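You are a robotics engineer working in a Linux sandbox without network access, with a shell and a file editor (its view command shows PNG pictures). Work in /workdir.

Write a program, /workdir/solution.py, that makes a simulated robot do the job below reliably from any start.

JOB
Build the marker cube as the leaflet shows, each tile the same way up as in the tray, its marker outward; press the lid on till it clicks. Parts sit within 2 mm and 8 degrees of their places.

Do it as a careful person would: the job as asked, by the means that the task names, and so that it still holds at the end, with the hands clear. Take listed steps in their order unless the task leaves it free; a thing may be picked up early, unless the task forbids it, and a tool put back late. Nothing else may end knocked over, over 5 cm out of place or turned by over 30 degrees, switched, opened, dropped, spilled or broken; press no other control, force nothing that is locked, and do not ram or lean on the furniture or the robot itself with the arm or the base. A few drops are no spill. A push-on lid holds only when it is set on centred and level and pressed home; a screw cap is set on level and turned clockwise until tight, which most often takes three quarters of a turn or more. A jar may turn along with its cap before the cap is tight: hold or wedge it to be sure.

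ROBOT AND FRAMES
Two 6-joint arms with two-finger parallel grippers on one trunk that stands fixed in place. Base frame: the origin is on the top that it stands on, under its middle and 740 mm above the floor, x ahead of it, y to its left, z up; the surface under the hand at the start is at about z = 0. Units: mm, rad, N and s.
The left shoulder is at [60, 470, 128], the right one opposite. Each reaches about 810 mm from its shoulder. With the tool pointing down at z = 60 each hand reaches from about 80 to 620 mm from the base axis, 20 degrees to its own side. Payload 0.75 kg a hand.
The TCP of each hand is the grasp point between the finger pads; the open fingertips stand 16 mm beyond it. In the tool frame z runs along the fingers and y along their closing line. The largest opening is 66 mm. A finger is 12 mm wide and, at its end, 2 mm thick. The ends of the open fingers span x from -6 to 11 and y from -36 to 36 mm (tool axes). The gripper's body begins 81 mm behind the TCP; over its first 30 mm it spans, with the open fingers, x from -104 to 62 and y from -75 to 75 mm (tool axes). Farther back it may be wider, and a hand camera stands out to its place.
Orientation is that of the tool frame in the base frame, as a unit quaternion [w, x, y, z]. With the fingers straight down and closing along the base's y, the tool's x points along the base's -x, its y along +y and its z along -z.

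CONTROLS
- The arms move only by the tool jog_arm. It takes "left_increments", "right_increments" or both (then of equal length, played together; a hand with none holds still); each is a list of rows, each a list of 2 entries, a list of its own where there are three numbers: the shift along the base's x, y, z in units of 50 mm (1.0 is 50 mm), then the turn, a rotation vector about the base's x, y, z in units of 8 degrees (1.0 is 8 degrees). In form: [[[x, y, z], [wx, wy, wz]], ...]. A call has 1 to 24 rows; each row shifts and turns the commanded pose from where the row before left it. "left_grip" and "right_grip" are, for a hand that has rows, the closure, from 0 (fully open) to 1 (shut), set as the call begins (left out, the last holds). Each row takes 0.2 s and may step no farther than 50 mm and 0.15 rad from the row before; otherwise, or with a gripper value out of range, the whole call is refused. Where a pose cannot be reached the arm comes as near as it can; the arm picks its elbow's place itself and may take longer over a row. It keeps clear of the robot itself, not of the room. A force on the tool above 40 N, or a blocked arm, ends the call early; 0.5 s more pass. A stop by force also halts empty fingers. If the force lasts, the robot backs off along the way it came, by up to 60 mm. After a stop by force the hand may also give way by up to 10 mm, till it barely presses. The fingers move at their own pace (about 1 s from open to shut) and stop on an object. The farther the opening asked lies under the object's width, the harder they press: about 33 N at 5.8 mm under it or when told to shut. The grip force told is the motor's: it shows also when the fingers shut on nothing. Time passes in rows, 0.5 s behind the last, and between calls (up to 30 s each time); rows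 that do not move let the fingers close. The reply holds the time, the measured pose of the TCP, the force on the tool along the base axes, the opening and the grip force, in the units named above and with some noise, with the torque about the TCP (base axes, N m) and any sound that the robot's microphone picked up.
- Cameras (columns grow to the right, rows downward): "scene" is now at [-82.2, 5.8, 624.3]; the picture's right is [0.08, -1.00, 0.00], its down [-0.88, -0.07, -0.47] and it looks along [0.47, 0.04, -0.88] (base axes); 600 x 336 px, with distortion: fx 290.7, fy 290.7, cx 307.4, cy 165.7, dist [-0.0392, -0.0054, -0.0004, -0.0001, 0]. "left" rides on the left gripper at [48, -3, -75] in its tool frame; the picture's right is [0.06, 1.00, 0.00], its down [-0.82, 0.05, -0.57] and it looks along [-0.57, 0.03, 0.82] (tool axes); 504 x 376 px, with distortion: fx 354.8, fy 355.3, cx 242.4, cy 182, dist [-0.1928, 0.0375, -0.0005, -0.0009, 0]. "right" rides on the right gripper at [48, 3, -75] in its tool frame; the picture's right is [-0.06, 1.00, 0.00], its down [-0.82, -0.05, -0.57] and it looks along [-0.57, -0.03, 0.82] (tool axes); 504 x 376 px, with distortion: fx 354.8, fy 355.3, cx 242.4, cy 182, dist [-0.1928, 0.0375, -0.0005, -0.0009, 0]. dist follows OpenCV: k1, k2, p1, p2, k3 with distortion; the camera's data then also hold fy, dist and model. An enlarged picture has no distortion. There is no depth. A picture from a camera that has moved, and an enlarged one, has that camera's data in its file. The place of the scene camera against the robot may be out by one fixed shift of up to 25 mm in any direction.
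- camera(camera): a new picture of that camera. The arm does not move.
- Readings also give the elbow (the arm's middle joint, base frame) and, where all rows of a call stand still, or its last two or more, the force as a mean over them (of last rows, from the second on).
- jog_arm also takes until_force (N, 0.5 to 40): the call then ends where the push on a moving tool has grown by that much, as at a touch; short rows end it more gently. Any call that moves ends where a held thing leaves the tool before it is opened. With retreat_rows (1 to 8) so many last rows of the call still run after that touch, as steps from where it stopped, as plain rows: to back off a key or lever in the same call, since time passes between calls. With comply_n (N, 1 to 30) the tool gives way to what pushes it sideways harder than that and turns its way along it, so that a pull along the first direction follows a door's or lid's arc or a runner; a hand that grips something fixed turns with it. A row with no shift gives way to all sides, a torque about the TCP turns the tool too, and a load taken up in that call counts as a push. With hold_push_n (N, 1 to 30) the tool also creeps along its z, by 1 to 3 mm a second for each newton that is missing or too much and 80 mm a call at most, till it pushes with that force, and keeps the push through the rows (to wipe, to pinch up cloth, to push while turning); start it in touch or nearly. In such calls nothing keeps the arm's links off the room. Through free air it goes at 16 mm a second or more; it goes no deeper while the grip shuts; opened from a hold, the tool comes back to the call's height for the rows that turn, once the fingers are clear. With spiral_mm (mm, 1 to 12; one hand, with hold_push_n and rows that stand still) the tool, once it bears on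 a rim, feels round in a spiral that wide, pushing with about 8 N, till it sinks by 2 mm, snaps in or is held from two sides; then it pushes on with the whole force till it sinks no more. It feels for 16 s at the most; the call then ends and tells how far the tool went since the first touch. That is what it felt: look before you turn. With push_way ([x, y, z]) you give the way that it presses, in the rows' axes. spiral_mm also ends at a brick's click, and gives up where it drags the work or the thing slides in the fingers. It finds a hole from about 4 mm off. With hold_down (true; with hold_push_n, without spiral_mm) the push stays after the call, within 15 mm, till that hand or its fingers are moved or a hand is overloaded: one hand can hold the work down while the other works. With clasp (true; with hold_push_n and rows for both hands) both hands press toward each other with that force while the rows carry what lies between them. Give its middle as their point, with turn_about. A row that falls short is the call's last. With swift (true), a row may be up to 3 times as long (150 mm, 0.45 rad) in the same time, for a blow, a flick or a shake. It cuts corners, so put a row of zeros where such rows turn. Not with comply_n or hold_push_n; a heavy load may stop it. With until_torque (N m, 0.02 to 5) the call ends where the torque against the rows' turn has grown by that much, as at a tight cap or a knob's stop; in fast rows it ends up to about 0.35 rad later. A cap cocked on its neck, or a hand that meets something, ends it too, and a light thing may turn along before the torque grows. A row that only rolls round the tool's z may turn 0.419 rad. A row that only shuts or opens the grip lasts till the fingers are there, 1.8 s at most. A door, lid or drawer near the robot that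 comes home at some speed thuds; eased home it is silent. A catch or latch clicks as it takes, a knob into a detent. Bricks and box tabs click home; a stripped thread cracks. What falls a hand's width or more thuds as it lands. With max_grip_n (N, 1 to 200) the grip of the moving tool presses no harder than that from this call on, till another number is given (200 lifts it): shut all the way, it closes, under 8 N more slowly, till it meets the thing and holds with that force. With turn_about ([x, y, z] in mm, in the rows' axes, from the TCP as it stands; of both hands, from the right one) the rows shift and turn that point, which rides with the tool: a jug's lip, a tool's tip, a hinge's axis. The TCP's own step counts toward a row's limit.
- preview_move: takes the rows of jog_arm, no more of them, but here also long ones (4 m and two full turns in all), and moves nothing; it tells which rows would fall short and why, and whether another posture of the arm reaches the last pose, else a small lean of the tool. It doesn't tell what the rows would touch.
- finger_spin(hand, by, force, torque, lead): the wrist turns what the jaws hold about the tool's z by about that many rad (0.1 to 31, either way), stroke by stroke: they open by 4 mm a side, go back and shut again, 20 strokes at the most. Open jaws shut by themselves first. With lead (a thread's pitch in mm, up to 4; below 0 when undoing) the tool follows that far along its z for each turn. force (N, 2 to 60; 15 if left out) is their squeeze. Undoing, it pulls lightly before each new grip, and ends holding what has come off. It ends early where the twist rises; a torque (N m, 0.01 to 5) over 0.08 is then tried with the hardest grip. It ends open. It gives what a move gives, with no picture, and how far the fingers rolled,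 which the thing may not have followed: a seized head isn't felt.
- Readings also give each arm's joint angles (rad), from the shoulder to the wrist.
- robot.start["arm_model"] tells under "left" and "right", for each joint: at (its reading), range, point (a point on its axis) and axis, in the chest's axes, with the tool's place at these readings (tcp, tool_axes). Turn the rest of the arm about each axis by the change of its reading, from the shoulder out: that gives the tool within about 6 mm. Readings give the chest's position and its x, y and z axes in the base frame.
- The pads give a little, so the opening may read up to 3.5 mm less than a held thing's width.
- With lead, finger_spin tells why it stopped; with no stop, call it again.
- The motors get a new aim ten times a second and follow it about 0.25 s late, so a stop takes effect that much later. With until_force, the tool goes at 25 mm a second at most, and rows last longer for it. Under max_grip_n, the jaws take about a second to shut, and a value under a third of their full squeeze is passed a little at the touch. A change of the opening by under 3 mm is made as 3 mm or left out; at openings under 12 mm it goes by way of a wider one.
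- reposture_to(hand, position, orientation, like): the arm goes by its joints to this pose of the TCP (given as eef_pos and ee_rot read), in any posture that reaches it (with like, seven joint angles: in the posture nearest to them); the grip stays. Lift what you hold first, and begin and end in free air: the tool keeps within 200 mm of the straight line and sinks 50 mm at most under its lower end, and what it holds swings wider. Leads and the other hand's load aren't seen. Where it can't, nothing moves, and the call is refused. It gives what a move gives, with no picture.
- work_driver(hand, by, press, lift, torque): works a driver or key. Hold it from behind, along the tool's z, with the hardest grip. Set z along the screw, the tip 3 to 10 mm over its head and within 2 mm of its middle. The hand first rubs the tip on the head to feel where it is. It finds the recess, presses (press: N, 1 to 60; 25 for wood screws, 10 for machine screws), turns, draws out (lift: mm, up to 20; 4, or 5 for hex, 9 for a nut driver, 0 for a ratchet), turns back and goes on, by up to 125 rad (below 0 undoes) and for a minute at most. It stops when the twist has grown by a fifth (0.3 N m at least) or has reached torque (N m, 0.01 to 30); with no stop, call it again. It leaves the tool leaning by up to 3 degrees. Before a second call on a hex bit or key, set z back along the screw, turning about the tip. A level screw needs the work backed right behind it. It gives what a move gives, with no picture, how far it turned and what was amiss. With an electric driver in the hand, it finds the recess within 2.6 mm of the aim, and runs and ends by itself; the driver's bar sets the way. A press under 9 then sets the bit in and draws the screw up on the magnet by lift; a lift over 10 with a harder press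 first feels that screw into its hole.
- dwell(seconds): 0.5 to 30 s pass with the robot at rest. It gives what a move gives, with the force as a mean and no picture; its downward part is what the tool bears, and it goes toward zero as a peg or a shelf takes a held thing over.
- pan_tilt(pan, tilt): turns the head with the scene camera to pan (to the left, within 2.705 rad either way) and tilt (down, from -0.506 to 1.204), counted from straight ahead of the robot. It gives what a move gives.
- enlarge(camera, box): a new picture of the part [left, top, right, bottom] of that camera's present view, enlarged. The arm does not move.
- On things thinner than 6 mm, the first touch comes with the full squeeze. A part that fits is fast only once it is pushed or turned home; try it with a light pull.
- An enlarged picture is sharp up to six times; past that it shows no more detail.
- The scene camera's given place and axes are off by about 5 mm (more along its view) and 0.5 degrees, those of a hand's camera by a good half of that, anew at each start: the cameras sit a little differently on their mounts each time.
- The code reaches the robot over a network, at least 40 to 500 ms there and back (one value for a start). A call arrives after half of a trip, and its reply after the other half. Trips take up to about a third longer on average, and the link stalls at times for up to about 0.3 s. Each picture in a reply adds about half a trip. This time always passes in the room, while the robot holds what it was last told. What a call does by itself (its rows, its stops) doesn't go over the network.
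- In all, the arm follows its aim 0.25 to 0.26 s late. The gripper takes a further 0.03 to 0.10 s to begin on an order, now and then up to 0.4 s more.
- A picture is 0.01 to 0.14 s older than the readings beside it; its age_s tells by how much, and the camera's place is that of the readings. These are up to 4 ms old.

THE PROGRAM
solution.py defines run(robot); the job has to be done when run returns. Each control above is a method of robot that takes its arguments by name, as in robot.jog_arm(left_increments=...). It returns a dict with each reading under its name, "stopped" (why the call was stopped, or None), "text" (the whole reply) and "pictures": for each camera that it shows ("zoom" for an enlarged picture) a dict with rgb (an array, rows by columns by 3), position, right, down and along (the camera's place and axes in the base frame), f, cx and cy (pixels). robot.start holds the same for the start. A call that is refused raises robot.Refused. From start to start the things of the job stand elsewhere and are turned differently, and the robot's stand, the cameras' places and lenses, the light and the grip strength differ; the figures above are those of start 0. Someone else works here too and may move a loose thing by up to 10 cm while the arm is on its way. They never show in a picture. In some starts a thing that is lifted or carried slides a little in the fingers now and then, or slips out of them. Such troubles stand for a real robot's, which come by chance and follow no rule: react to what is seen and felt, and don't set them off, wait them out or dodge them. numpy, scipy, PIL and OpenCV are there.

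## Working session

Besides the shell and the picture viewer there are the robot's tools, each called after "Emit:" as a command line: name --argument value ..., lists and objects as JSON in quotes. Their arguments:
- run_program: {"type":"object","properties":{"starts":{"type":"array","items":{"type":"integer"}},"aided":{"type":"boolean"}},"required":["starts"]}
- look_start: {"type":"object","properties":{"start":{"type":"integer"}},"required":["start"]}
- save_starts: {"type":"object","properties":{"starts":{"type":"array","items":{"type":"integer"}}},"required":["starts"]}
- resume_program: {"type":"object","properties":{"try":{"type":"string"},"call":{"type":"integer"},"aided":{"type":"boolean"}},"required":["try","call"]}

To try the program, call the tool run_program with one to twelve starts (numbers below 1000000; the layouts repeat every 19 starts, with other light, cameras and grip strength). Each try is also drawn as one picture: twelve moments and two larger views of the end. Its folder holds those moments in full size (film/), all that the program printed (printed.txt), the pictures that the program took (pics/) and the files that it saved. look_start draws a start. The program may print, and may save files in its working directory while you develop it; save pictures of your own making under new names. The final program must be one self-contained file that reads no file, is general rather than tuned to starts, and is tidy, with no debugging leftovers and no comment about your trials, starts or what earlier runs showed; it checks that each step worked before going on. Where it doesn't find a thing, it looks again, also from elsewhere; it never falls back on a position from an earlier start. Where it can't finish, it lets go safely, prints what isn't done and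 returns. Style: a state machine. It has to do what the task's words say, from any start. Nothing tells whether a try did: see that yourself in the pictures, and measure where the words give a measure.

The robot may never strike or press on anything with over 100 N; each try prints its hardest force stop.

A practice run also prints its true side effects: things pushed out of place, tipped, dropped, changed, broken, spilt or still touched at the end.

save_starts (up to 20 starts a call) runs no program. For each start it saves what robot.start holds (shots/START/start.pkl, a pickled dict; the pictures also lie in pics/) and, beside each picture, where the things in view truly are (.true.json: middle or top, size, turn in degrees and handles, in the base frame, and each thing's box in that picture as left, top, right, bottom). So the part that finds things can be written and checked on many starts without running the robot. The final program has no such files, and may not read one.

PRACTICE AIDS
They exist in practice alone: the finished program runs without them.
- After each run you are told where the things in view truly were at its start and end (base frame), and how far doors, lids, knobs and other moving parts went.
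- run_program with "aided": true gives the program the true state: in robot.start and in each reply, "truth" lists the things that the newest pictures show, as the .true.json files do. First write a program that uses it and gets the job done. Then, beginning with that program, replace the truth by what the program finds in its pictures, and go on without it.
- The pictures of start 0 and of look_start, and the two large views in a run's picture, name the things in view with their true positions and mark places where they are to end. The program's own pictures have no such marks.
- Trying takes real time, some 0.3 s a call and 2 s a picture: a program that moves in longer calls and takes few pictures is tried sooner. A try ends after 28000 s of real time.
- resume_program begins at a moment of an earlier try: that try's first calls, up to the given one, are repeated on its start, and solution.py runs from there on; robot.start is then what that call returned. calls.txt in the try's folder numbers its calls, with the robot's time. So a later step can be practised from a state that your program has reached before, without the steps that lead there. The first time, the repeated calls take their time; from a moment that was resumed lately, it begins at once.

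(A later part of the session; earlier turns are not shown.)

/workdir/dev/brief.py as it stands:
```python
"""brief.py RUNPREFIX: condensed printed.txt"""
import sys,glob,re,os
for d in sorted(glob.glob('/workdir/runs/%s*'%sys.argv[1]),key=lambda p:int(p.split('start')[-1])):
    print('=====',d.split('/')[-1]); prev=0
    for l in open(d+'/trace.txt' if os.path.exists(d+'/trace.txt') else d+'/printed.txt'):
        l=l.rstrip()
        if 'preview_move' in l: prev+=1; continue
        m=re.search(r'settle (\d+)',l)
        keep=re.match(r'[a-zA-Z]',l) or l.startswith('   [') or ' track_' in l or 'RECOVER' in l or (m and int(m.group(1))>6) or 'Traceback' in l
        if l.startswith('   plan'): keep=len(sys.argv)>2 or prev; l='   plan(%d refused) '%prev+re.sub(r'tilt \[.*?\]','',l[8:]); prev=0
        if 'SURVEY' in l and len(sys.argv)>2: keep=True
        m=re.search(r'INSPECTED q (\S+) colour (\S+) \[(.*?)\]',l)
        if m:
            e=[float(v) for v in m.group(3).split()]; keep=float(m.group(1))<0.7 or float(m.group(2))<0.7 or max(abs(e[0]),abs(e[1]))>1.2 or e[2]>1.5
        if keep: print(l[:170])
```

Emit:
run_program --starts '[58,59,60,61,62,63,64,65,66,67,68,69]'

```text
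start 58: the program ran to its end; ended at 361 s after 273 calls; force stops 0; side effects: none; picture: runs/024_start58/film.png
truly, at the start (base frame, mm): cube frame middle [154.0, -27.0, 25.0], turned -72.0 degrees; brass ballast middle [63.0, 128.0, 11.0], turned -56.0 degrees; rubber damper middle [43.0, 232.0, 9.0], turned -90.0 degrees; motion sensor middle [135.0, 232.0, 9.0], turned -90.0 degrees; red marker tile middle [140.0, -148.0, 26.0], turned -90.0 degrees; green marker tile middle [50.0, -232.0, 26.0], turned -90.0 degrees; yellow marker tile middle [140.0, -232.0, 26.0], turned -90.0 degrees; orange marker tile middle [50.0, -148.0, 26.0], turned -90.0 degrees; cube lid middle [149.0, 134.0, 11.0], turned 60.0 degrees; marker cube leaflet middle [415.0, -56.0, 133.0], turned -96.0 degrees; marker tile tray middle [95.0, -190.0, 7.0], turned -90.0 degrees; cube core tray middle [95.0, 190.0, 6.0], turned -90.0 degrees
truly, at the end (base frame, mm): cube frame middle [152.0, -25.0, 25.0], turned -72.0 degrees; brass ballast middle [152.0, -25.0, 13.0], turned 18.0 degrees; rubber damper middle [152.0, -25.0, 25.0], turned -72.0 degrees; motion sensor middle [152.0, -25.0, 34.0], turned -67.0 degrees; red marker tile middle [130.0, -33.0, 28.0], turned -72.0 degrees; green marker tile middle [159.0, -48.0, 28.0], turned 18.0 degrees; yellow marker tile middle [175.0, -18.0, 28.0], turned 108.0 degrees; orange marker tile middle [145.0, -2.0, 28.0], turned -162.0 degrees; cube lid middle [152.0, -25.0, 50.0], turned -72.0 degrees; cube core tray middle [95.0, 190.0, 6.0], turned -90.0 degrees; marker tile tray middle [95.0, -192.0, 7.0], turned -90.0 degrees; marker cube leaflet middle [415.0, -56.0, 133.0], turned -96.0 degrees
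the cube is built

start 59: the program ran to its end; ended at 824 s after 483 calls; force stops 0; side effects: none; picture: runs/024_start59/film.png
truly, at the start (base frame, mm): cube frame middle [164.0, -20.0, 25.0], turned -120.0 degrees; brass ballast middle [134.0, 162.0, 11.0], turned -151.0 degrees; rubber damper middle [93.0, 232.0, 9.0], turned -90.0 degrees; motion sensor middle [185.0, 232.0, 9.0], turned -90.0 degrees; red marker tile middle [190.0, -148.0, 26.0], turned -90.0 degrees; green marker tile middle [100.0, -232.0, 26.0], turned -90.0 degrees; yellow marker tile middle [190.0, -232.0, 26.0], turned -90.0 degrees; orange marker tile middle [100.0, -148.0, 26.0], turned -90.0 degrees; cube lid middle [107.0, 73.0, 9.0], turned -90.0 degrees; marker cube leaflet middle [468.0, 23.0, 133.0], turned -96.0 degrees; cube core tray middle [145.0, 190.0, 6.0], turned -90.0 degrees; marker tile tray middle [145.0, -190.0, 7.0], turned -90.0 degrees
truly, at the end (base frame, mm): cube frame middle [162.0, -17.0, 25.0], turned -120.0 degrees; red marker tile middle [142.0, -5.0, 28.0], turned -120.0 degrees; green marker tile middle [150.0, -38.0, 28.0], turned -31.0 degrees; orange marker tile middle [174.0, 3.0, 28.0], turned 150.0 degrees; cube lid middle [161.0, -12.0, 56.0], turned -120.0 degrees; marker tile tray middle [145.0, -191.0, 7.0], turned -90.0 degrees; cube core tray middle [145.0, 190.0, 6.0], turned -90.0 degrees; marker cube leaflet middle [468.0, 23.0, 133.0], turned -96.0 degrees
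carry: stopped in row 15 (left hand): the held thing left the tool; the commanded pose is now the measured one
inspect: the lid is not at its place
inspect: the lid is not at its place
inspect: the lid is not at its place
inspect: the lid is not at its place
inspect: the lid is not at its place
inspect: the lid is not at its place
inspect: the lid is not at its place
not fitted: lid

start 60: the program ran to its end; ended at 341 s after 246 calls; force stops 0; side effects: none; picture: runs/024_start60/film.png
truly, at the start (base frame, mm): cube frame middle [211.0, -24.0, 25.0], turned -75.0 degrees; brass ballast middle [121.0, 119.0, 11.0], turned 102.0 degrees; rubber damper middle [93.0, 232.0, 9.0], turned -90.0 degrees; motion sensor middle [185.0, 232.0, 9.0], turned -90.0 degrees; red marker tile middle [190.0, -148.0, 26.0], turned -90.0 degrees; green marker tile middle [100.0, -232.0, 26.0], turned -90.0 degrees; yellow marker tile middle [190.0, -232.0, 26.0], turned -90.0 degrees; orange marker tile middle [100.0, -148.0, 26.0], turned -90.0 degrees; cube lid middle [188.0, 165.0, 11.0], turned -179.0 degrees; marker cube leaflet middle [454.0, -63.0, 133.0], turned -96.0 degrees; cube core tray middle [145.0, 190.0, 6.0], turned -90.0 degrees; marker tile tray middle [145.0, -190.0, 7.0], turned -90.0 degrees
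truly, at the end (base frame, mm): cube frame middle [211.0, -25.0, 25.0], turned -75.0 degrees; brass ballast middle [211.0, -26.0, 13.0], turned -150.0 degrees; rubber damper middle [211.0, -25.0, 25.0], turned -78.0 degrees; red marker tile middle [188.0, -32.0, 28.0], turned -76.0 degrees; cube lid middle [211.0, -25.0, 50.0], turned -75.0 degrees; marker tile tray middle [145.0, -190.0, 7.0], turned -90.0 degrees; cube core tray middle [145.0, 190.0, 6.0], turned -90.0 degrees; marker cube leaflet middle [454.0, -63.0, 133.0], turned -96.0 degrees
the cube is built

start 61: the program ran to its end; ended at 440 s after 253 calls; force stops 0; side effects: none; picture: runs/024_start61/film.png
truly, at the start (base frame, mm): cube frame middle [95.0, -26.0, 25.0], turned -91.0 degrees; brass ballast middle [59.0, 111.0, 11.0], turned -44.0 degrees; rubber damper middle [43.0, 232.0, 9.0], turned -90.0 degrees; motion sensor middle [135.0, 232.0, 9.0], turned -90.0 degrees; red marker tile middle [130.0, -147.0, 26.0], turned -88.0 degrees; green marker tile middle [43.0, -234.0, 26.0], turned -88.0 degrees; yellow marker tile middle [133.0, -231.0, 26.0], turned -88.0 degrees; orange marker tile middle [40.0, -150.0, 26.0], turned -88.0 degrees; cube lid middle [122.0, 132.0, 11.0], turned -7.0 degrees; marker cube leaflet middle [360.0, -42.0, 133.0], turned -99.0 degrees; cube core tray middle [95.0, 190.0, 6.0], turned -90.0 degrees; marker tile tray middle [86.0, -190.0, 7.0], turned -88.0 degrees
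truly, at the end (base frame, mm): cube frame middle [93.0, -23.0, 25.0], turned -91.0 degrees; brass ballast middle [93.0, -23.0, 13.0], turned 45.0 degrees; rubber damper middle [94.0, -23.0, 25.0], turned -84.0 degrees; motion sensor middle [94.0, -23.0, 34.0], turned -90.0 degrees; red marker tile middle [70.0, -23.0, 28.0], turned -91.0 degrees; orange marker tile middle [94.0, 1.0, 28.0], turned 179.0 degrees; cube lid middle [93.0, -23.0, 50.0], turned -91.0 degrees; cube core tray middle [95.0, 190.0, 6.0], turned -90.0 degrees; marker tile tray middle [86.0, -191.0, 7.0], turned -88.0 degrees; marker cube leaflet middle [360.0, -42.0, 133.0], turned -99.0 degrees
the cube is built

start 62: the program ran to its end; ended at 339 s after 251 calls; force stops 0; side effects: none; picture: runs/024_start62/film.png
truly, at the start (base frame, mm): cube frame middle [175.0, 78.0, 25.0], turned -86.0 degrees; brass ballast middle [98.0, 102.0, 7.0], turned -155.0 degrees; rubber damper middle [93.0, 282.0, 9.0], turned -90.0 degrees; motion sensor middle [185.0, 282.0, 9.0], turned -90.0 degrees; red marker tile middle [190.0, -98.0, 26.0], turned -90.0 degrees; green marker tile middle [100.0, -182.0, 26.0], turned -90.0 degrees; yellow marker tile middle [190.0, -182.0, 26.0], turned -90.0 degrees; orange marker tile middle [100.0, -98.0, 26.0], turned -90.0 degrees; cube lid middle [207.0, 197.0, 11.0], turned 45.0 degrees; marker cube leaflet middle [420.0, 1.0, 133.0], turned -92.0 degrees; marker tile tray middle [145.0, -140.0, 7.0], turned -90.0 degrees; cube core tray middle [145.0, 240.0, 6.0], turned -90.0 degrees
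truly, at the end (base frame, mm): cube frame middle [178.0, 17.0, 25.0], turned -87.0 degrees; brass ballast middle [178.0, 17.0, 13.0], turned -163.0 degrees; rubber damper middle [178.0, 17.0, 25.0], turned -71.0 degrees; red marker tile middle [154.0, 16.0, 28.0], turned -87.0 degrees; orange marker tile middle [176.0, 41.0, 28.0], turned -177.0 degrees; cube lid middle [178.0, 17.0, 50.0], turned -87.0 degrees; cube core tray middle [145.0, 240.0, 6.0], turned -90.0 degrees; marker tile tray middle [145.0, -143.0, 7.0], turned -90.0 degrees; marker cube leaflet middle [420.0, 1.0, 133.0], turned -92.0 degrees
sight_frame: the frame is not where it was
the cube is built

start 63: the program ran to its end; ended at 409 s after 238 calls; force stops 0; side effects: none; picture: runs/024_start63/film.png
truly, at the start (base frame, mm): cube frame middle [182.0, -6.0, 25.0], turned -86.0 degrees; brass ballast middle [110.0, 25.0, 7.0], turned 11.0 degrees; rubber damper middle [93.0, 232.0, 9.0], turned -90.0 degrees; motion sensor middle [185.0, 232.0, 9.0], turned -90.0 degrees; red marker tile middle [188.0, -151.0, 26.0], turned -87.0 degrees; green marker tile middle [102.0, -239.0, 26.0], turned -87.0 degrees; yellow marker tile middle [192.0, -235.0, 26.0], turned -87.0 degrees; orange marker tile middle [98.0, -155.0, 26.0], turned -87.0 degrees; cube lid middle [164.0, 152.0, 11.0], turned -56.0 degrees; marker cube leaflet middle [399.0, 50.0, 133.0], turned -97.0 degrees; marker tile tray middle [145.0, -195.0, 7.0], turned -87.0 degrees; cube core tray middle [145.0, 190.0, 6.0], turned -90.0 degrees
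truly, at the end (base frame, mm): cube frame middle [181.0, -7.0, 25.0], turned -86.0 degrees; brass ballast middle [180.0, -7.0, 13.0], turned 21.0 degrees; rubber damper middle [180.0, -7.0, 25.0], turned -92.0 degrees; red marker tile middle [157.0, -8.0, 28.0], turned -86.0 degrees; cube lid middle [181.0, -7.0, 50.0], turned -86.0 degrees; cube core tray middle [145.0, 190.0, 6.0], turned -90.0 degrees; marker tile tray middle [145.0, -194.0, 7.0], turned -87.0 degrees; marker cube leaflet middle [399.0, 50.0, 133.0], turned -97.0 degrees
the cube is built

start 64: the program ran to its end; ended at 363 s after 264 calls; force stops 0; side effects: none; picture: runs/024_start64/film.png
truly, at the start (base frame, mm): cube frame middle [170.0, -27.0, 25.0], turned -113.0 degrees; brass ballast middle [67.0, 157.0, 11.0], turned 95.0 degrees; rubber damper middle [93.0, 232.0, 9.0], turned -90.0 degrees; motion sensor middle [185.0, 232.0, 9.0], turned -90.0 degrees; red marker tile middle [195.0, -153.0, 26.0], turned -88.0 degrees; green marker tile middle [108.0, -240.0, 26.0], turned -88.0 degrees; yellow marker tile middle [198.0, -237.0, 26.0], turned -88.0 degrees; orange marker tile middle [105.0, -156.0, 26.0], turned -88.0 degrees; cube lid middle [185.0, 152.0, 11.0], turned -90.0 degrees; marker cube leaflet middle [416.0, 40.0, 133.0], turned -100.0 degrees; marker tile tray middle [151.0, -197.0, 7.0], turned -88.0 degrees; cube core tray middle [145.0, 190.0, 6.0], turned -90.0 degrees
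truly, at the end (base frame, mm): cube frame middle [123.0, 27.0, 25.0], turned -110.0 degrees; brass ballast middle [124.0, 27.0, 13.0], turned 71.0 degrees; rubber damper middle [124.0, 27.0, 25.0], turned -109.0 degrees; red marker tile middle [101.0, 35.0, 28.0], turned -110.0 degrees; cube lid middle [123.0, 27.0, 50.0], turned -110.0 degrees; marker tile tray middle [151.0, -197.0, 7.0], turned -88.0 degrees; cube core tray middle [145.0, 190.0, 6.0], turned -90.0 degrees; marker cube leaflet middle [416.0, 40.0, 133.0], turned -100.0 degrees
sight_frame: the frame is not where it was
the cube is built

start 65: the program ran to its end; ended at 293 s after 240 calls; force stops 0; side effects: none; picture: runs/024_start65/film.png
truly, at the start (base frame, mm): cube frame middle [200.0, 42.0, 25.0], turned -76.0 degrees; brass ballast middle [98.0, 50.0, 7.0], turned -73.0 degrees; rubber damper middle [93.0, 232.0, 9.0], turned -90.0 degrees; motion sensor middle [185.0, 232.0, 9.0], turned -90.0 degrees; red marker tile middle [190.0, -148.0, 26.0], turned -90.0 degrees; green marker tile middle [100.0, -232.0, 26.0], turned -90.0 degrees; yellow marker tile middle [190.0, -232.0, 26.0], turned -90.0 degrees; orange marker tile middle [100.0, -148.0, 26.0], turned -90.0 degrees; cube lid middle [95.0, 153.0, 11.0], turned -18.0 degrees; marker cube leaflet middle [443.0, 88.0, 133.0], turned -90.0 degrees; marker tile tray middle [145.0, -190.0, 7.0], turned -90.0 degrees; cube core tray middle [145.0, 190.0, 6.0], turned -90.0 degrees
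truly, at the end (base frame, mm): cube frame middle [199.0, 43.0, 25.0], turned -77.0 degrees; brass ballast middle [199.0, 43.0, 13.0], turned -60.0 degrees; red marker tile middle [176.0, 38.0, 28.0], turned -77.0 degrees; orange marker tile middle [194.0, 67.0, 28.0], turned -167.0 degrees; cube lid middle [199.0, 43.0, 50.0], turned -77.0 degrees; marker tile tray middle [145.0, -192.0, 7.0], turned -90.0 degrees; cube core tray middle [145.0, 190.0, 6.0], turned -90.0 degrees; marker cube leaflet middle [443.0, 88.0, 133.0], turned -90.0 degrees
the cube is built

start 66: the program ran to its end; ended at 423 s after 261 calls; force stops 0; side effects: none; picture: runs/024_start66/film.png
truly, at the start (base frame, mm): cube frame middle [145.0, 28.0, 25.0], turned -117.0 degrees; brass ballast middle [133.0, 190.0, 11.0], turned 99.0 degrees; rubber damper middle [93.0, 282.0, 9.0], turned -90.0 degrees; motion sensor middle [185.0, 282.0, 9.0], turned -90.0 degrees; red marker tile middle [190.0, -98.0, 26.0], turned -90.0 degrees; green marker tile middle [100.0, -182.0, 26.0], turned -90.0 degrees; yellow marker tile middle [190.0, -182.0, 26.0], turned -90.0 degrees; orange marker tile middle [100.0, -98.0, 26.0], turned -90.0 degrees; cube lid middle [205.0, 194.0, 11.0], turned -19.0 degrees; marker cube leaflet middle [454.0, 64.0, 133.0], turned -70.0 degrees; marker tile tray middle [145.0, -140.0, 7.0], turned -90.0 degrees; cube core tray middle [145.0, 240.0, 6.0], turned -90.0 degrees
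truly, at the end (base frame, mm): cube frame middle [145.0, 27.0, 25.0], turned -117.0 degrees; brass ballast middle [145.0, 27.0, 13.0], turned 66.0 degrees; red marker tile middle [124.0, 37.0, 28.0], turned -116.0 degrees; green marker tile middle [134.0, 5.0, 28.0], turned -27.0 degrees; orange marker tile middle [155.0, 49.0, 28.0], turned 153.0 degrees; cube lid middle [145.0, 27.0, 50.0], turned -116.0 degrees; cube core tray middle [145.0, 240.0, 6.0], turned -90.0 degrees; marker tile tray middle [145.0, -139.0, 7.0], turned -90.0 degrees; marker cube leaflet middle [454.0, 64.0, 133.0], turned -70.0 degrees
the cube is built

start 67: the program ran to its end; ended at 333 s after 273 calls; force stops 0; side effects: none; picture: runs/024_start67/film.png
truly, at the start (base frame, mm): cube frame middle [192.0, -30.0, 25.0], turned -120.0 degrees; brass ballast middle [87.0, 52.0, 7.0], turned 18.0 degrees; rubber damper middle [98.0, 239.0, 9.0], turned -92.0 degrees; motion sensor middle [190.0, 235.0, 9.0], turned -92.0 degrees; red marker tile middle [208.0, -152.0, 26.0], turned -89.0 degrees; green marker tile middle [119.0, -237.0, 26.0], turned -89.0 degrees; yellow marker tile middle [209.0, -236.0, 26.0], turned -89.0 degrees; orange marker tile middle [118.0, -153.0, 26.0], turned -89.0 degrees; cube lid middle [156.0, 150.0, 11.0], turned 140.0 degrees; marker cube leaflet middle [427.0, 6.0, 133.0], turned -92.0 degrees; cube core tray middle [149.0, 195.0, 6.0], turned -92.0 degrees; marker tile tray middle [164.0, -195.0, 7.0], turned -89.0 degrees
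truly, at the end (base frame, mm): cube frame middle [190.0, -29.0, 25.0], turned -122.0 degrees; brass ballast middle [190.0, -28.0, 13.0], turned -15.0 degrees; rubber damper middle [190.0, -29.0, 25.0], turned -107.0 degrees; motion sensor middle [190.0, -29.0, 34.0], turned -137.0 degrees; red marker tile middle [171.0, -16.0, 28.0], turned -122.0 degrees; green marker tile middle [178.0, -49.0, 28.0], turned -32.0 degrees; yellow marker tile middle [211.0, -41.0, 28.0], turned 58.0 degrees; cube lid middle [190.0, -29.0, 50.0], turned -122.0 degrees; marker tile tray middle [164.0, -194.0, 7.0], turned -90.0 degrees; cube core tray middle [149.0, 195.0, 6.0], turned -92.0 degrees; marker cube leaflet middle [427.0, 6.0, 133.0], turned -92.0 degrees
approach: the rubber damper is not where it was
the cube is built

start 68: the program ran to its end; ended at 342 s after 272 calls; force stops 0; side effects: none; picture: runs/024_start68/film.png
truly, at the start (base frame, mm): cube frame middle [211.0, 3.0, 25.0], turned -75.0 degrees; brass ballast middle [90.0, -22.0, 7.0], turned 57.0 degrees; rubber damper middle [95.0, 238.0, 9.0], turned -93.0 degrees; motion sensor middle [187.0, 234.0, 9.0], turned -93.0 degrees; red marker tile middle [205.0, -141.0, 26.0], turned -89.0 degrees; green marker tile middle [116.0, -227.0, 26.0], turned -89.0 degrees; yellow marker tile middle [206.0, -225.0, 26.0], turned -89.0 degrees; orange marker tile middle [115.0, -143.0, 26.0], turned -89.0 degrees; cube lid middle [118.0, 135.0, 11.0], turned 88.0 degrees; marker cube leaflet middle [463.0, 28.0, 133.0], turned -93.0 degrees; cube core tray middle [145.0, 194.0, 6.0], turned -93.0 degrees; marker tile tray middle [160.0, -184.0, 7.0], turned -89.0 degrees
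truly, at the end (base frame, mm): cube frame middle [210.0, 4.0, 25.0], turned -75.0 degrees; red marker tile middle [187.0, -2.0, 28.0], turned -75.0 degrees; orange marker tile middle [203.0, 27.0, 28.0], turned -165.0 degrees; cube lid middle [210.0, 4.0, 50.0], turned -75.0 degrees; cube core tray middle [145.0, 194.0, 6.0], turned -93.0 degrees; marker tile tray middle [160.0, -185.0, 7.0], turned -89.0 degrees; marker cube leaflet middle [463.0, 28.0, 133.0], turned -93.0 degrees
approach: the rubber damper is not where it was
the cube is built

start 69: the program ran to its end; ended at 388 s after 264 calls; force stops 0; side effects: none; picture: runs/024_start69/film.png
truly, at the start (base frame, mm): cube frame middle [185.0, -18.0, 25.0], turned -95.0 degrees; brass ballast middle [116.0, 26.0, 7.0], turned -99.0 degrees; rubber damper middle [96.0, 234.0, 9.0], turned -92.0 degrees; motion sensor middle [188.0, 231.0, 9.0], turned -92.0 degrees; red marker tile middle [190.0, -148.0, 26.0], turned -90.0 degrees; green marker tile middle [100.0, -232.0, 26.0], turned -90.0 degrees; yellow marker tile middle [190.0, -232.0, 26.0], turned -90.0 degrees; orange marker tile middle [100.0, -148.0, 26.0], turned -90.0 degrees; cube lid middle [185.0, 151.0, 11.0], turned -92.0 degrees; marker cube leaflet middle [451.0, 59.0, 133.0], turned -87.0 degrees; marker tile tray middle [145.0, -190.0, 7.0], turned -90.0 degrees; cube core tray middle [147.0, 190.0, 6.0], turned -92.0 degrees
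truly, at the end (base frame, mm): cube frame middle [185.0, -18.0, 25.0], turned -94.0 degrees; red marker tile middle [162.0, -16.0, 28.0], turned -94.0 degrees; cube lid middle [185.0, -18.0, 51.0], turned -95.0 degrees; cube core tray middle [147.0, 190.0, 6.0], turned -92.0 degrees; marker tile tray middle [145.0, -190.0, 7.0], turned -90.0 degrees; marker cube leaflet middle [451.0, 59.0, 133.0], turned -87.0 degrees
the cube is built
```

```bash
cd /workdir && ls && wc -l src/*.py && python dev/brief.py 024 | head -120
```

```text
dev
pics
runs
shots
solution.py
src
start0
   14 src/00_head.py
   67 src/10_geom.py
  211 src/20_shapes.py
  234 src/25_vision.py
  378 src/30_arm.py
  275 src/35_parts.py
  441 src/40_job.py
 1620 total
===== 024_start58
   settle 8 left [0.28 1.22 4.73]
      234 track_frame Cube q 0.65 [145.55 -20.9   -3.57] yaw -72.5 tilt [ 0.2 -0. ]
      237 track_frame Cube q 0.68 [144.86 -20.45  -3.74] yaw -72.1 tilt [0.5 0.1]
   [266 jog_arm] None ['heard: snap']
the cube is built
===== 024_start59
   [224 jog_arm] stopped in row 15 (left hand): the held thing left the tool; the commanded pose is now the measured one ['stopped in row 15 (left hand): the held thing l
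carry: stopped in row 15 (left hand): the held thing left the tool; the commanded pose is now the measured one
224 RECOVER lid t=338
      260 INSPECTED q 0.28 colour 0.75 [-0.13 -0.08 -1.71] yaw -1.9 tilt [-0.8  1.5]
      260 INSPECTED q 0.27 colour 0.75 [-0.21 -0.13 -1.61] yaw -1.9 tilt [-0.8  1.6]
      260 INSPECTED q 0.05 colour 0.75 [0.01 0.   3.27] yaw 0.4 tilt [ 0.1 -0.1]
inspect: the lid is not at its place
260 RECOVER lid t=419
      296 track_frame Cube q 0.66 [157.96 -16.8   -2.76] yaw -120.5 tilt [ 0.8 -0.4]
      296 INSPECTED q 0.29 colour 0.75 [-0.14 -0.04 -2.48] yaw -1.9 tilt [-0.3  1.4]
      296 INSPECTED q 0.29 colour 0.75 [-0.22 -0.06 -2.43] yaw -1.9 tilt [-0.3  1.4]
      296 INSPECTED q 0.04 colour 0.75 [-0.01 -0.    3.9 ] yaw -0.5 tilt [0.1 0.1]
inspect: the lid is not at its place
296 RECOVER lid t=476
      333 track_frame Cube q 0.62 [157.84 -16.94  -2.64] yaw -120.7 tilt [ 0.7 -0.2]
      333 INSPECTED q 0.28 colour 0.75 [-0.16 -0.08 -0.91] yaw -1.9 tilt [-1.3  2.2]
      333 INSPECTED q 0.29 colour 0.75 [-0.28 -0.16 -0.77] yaw -1.9 tilt [-1.5  2.3]
      333 INSPECTED q 0.04 colour 0.75 [0.   0.   4.27] yaw 0.1 tilt [ 0.1 -0. ]
inspect: the lid is not at its place
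333 RECOVER lid t=534
      370 INSPECTED q 0.28 colour 0.75 [-0.14 -0.08 -1.75] yaw -1.8 tilt [-0.8  1.6]
      370 INSPECTED q 0.28 colour 0.75 [-0.23 -0.13 -1.65] yaw -1.8 tilt [-0.9  1.7]
      370 INSPECTED q 0.04 colour 0.75 [0.01 0.   3.25] yaw 0.4 tilt [ 0.1 -0.1]
inspect: the lid is not at its place
370 RECOVER lid t=614
      407 track_frame Cube q 0.65 [157.87 -16.83  -2.83] yaw -120.6 tilt [ 0.7 -0.2]
      407 INSPECTED q 0.29 colour 0.75 [-0.14 -0.04 -2.42] yaw -1.9 tilt [-0.3  1.4]
      407 INSPECTED q 0.29 colour 0.75 [-0.23 -0.07 -2.35] yaw -1.9 tilt [-0.4  1.4]
      407 INSPECTED q 0.01 colour 0.75 [-0.  -0.   4.4] yaw -0.2 tilt [0.1 0.1]
inspect: the lid is not at its place
407 RECOVER lid t=675
      444 INSPECTED q 0.29 colour 0.75 [-0.2  -0.11 -1.72] yaw -1.9 tilt [-1.3  2.5]
      444 INSPECTED q 0.29 colour 0.75 [-0.34 -0.19 -1.57] yaw -1.9 tilt [-1.4  2.6]
      444 INSPECTED q 0.02 colour 0.75 [-0.    0.    3.53] yaw -0.1 tilt [0.1 0. ]
inspect: the lid is not at its place
444 RECOVER lid t=758
      481 track_frame Cube q 0.66 [157.77 -16.99  -2.17] yaw -120.6 tilt [0.6 0.1]
      481 INSPECTED q 0.30 colour 0.75 [-0.17 -0.05 -2.44] yaw -2.2 tilt [-0.4  1.7]
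      481 INSPECTED q 0.31 colour 0.75 [-0.26 -0.07 -2.4 ] yaw -2.2 tilt [-0.4  1.6]
      481 INSPECTED q 0.01 colour 0.75 [-0.01  0.    3.71] yaw -0.2 tilt [0.1 0.1]
inspect: the lid is not at its place
not fitted: lid
===== 024_start60
   settle 8 left [ 0.13 -0.07  1.86]
   settle 10 left [-0.29 -0.69  4.6 ]
   [240 jog_arm] None ['heard: snap']
the cube is built
===== 024_start61
   settle 10 left [-0.01  0.75  3.96]
      217 track_frame Cube q 0.64 [ 91.07 -20.93  -3.88] yaw -91.2 tilt [-0.1 -0.4]
   [247 jog_arm] None ['heard: snap']
the cube is built
===== 024_start62
      13 track_frame Cube q 0.14 [187.71  76.42  -7.9 ] yaw -86.7 tilt [0.  0.7]
sight_frame: the frame is not where it was
13 RECOVER brass ballast t=18
   [245 jog_arm] None ['heard: snap']
the cube is built
===== 024_start63
   [232 jog_arm] None ['heard: snap']
the cube is built
===== 024_start64
      13 track_frame Cube q 0.11 [152.69 -41.1   -6.81] yaw -112.8 tilt [ 0.3 -0.6]
sight_frame: the frame is not where it was
13 RECOVER brass ballast t=20
   settle 12 left [-0.8   3.23  6.84]
   settle 8 left [0.37 0.55 3.86]
   [258 jog_arm] None ['heard: snap']
the cube is built
===== 024_start65
      173 track_frame Cube q 0.66 [202.13  40.12   0.46] yaw -77.7 tilt [-0.4 -0.4]
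   [234 jog_arm] None ['heard: snap']
the cube is built
===== 024_start66
      25 track_load Ring q 0.41 [138.08  15.54  33.23] yaw -42.8 tilt [-10.  -17.1]
      30 track_load Ring q 0.68 [129.86  17.72  29.57] yaw -41.6 tilt [2.3 1.1]
      32 track_load Ring q 0.64 [129.97  17.5   20.01] yaw -41.4 tilt [1.2 0.8]
   settle 12 left [0.71 0.43 3.1 ]
      251 INSPECTED q 1.00 colour 1.00 [-0.26  0.06  2.16] yaw -0.7 tilt [-0.2 -0.2]
   [255 jog_arm] None ['heard: snap']
the cube is built
===== 024_start67
approach: the rubber damper is not where it was
54 RECOVER rubber damper t=66
   settle 9 left [-0.03  0.35  3.91]
      237 track_frame Cube q 0.70 [193.96 -31.35  -0.81] yaw -121.6 tilt [0.1 0.1]
   [267 jog_arm] None ['heard: snap']
the cube is built
===== 024_start68
approach: the rubber damper is not where it was
47 RECOVER rubber damper t=58
      255 track_frame Cube q 0.67 [209.84   6.76   1.82] yaw -75.6 tilt [-0.2  0.6]
   [266 jog_arm] None ['heard: snap']
the cube is built
===== 024_start69
      183 track_frame Cube q 0.68 [186.44 -22.34   0.37] yaw -94.8 tilt [ 0.1 -0.4]
   settle 12 left [ 1.04 -0.96  4.97]
   [252 jog_arm] None ['heard: snap']
the cube is built
```

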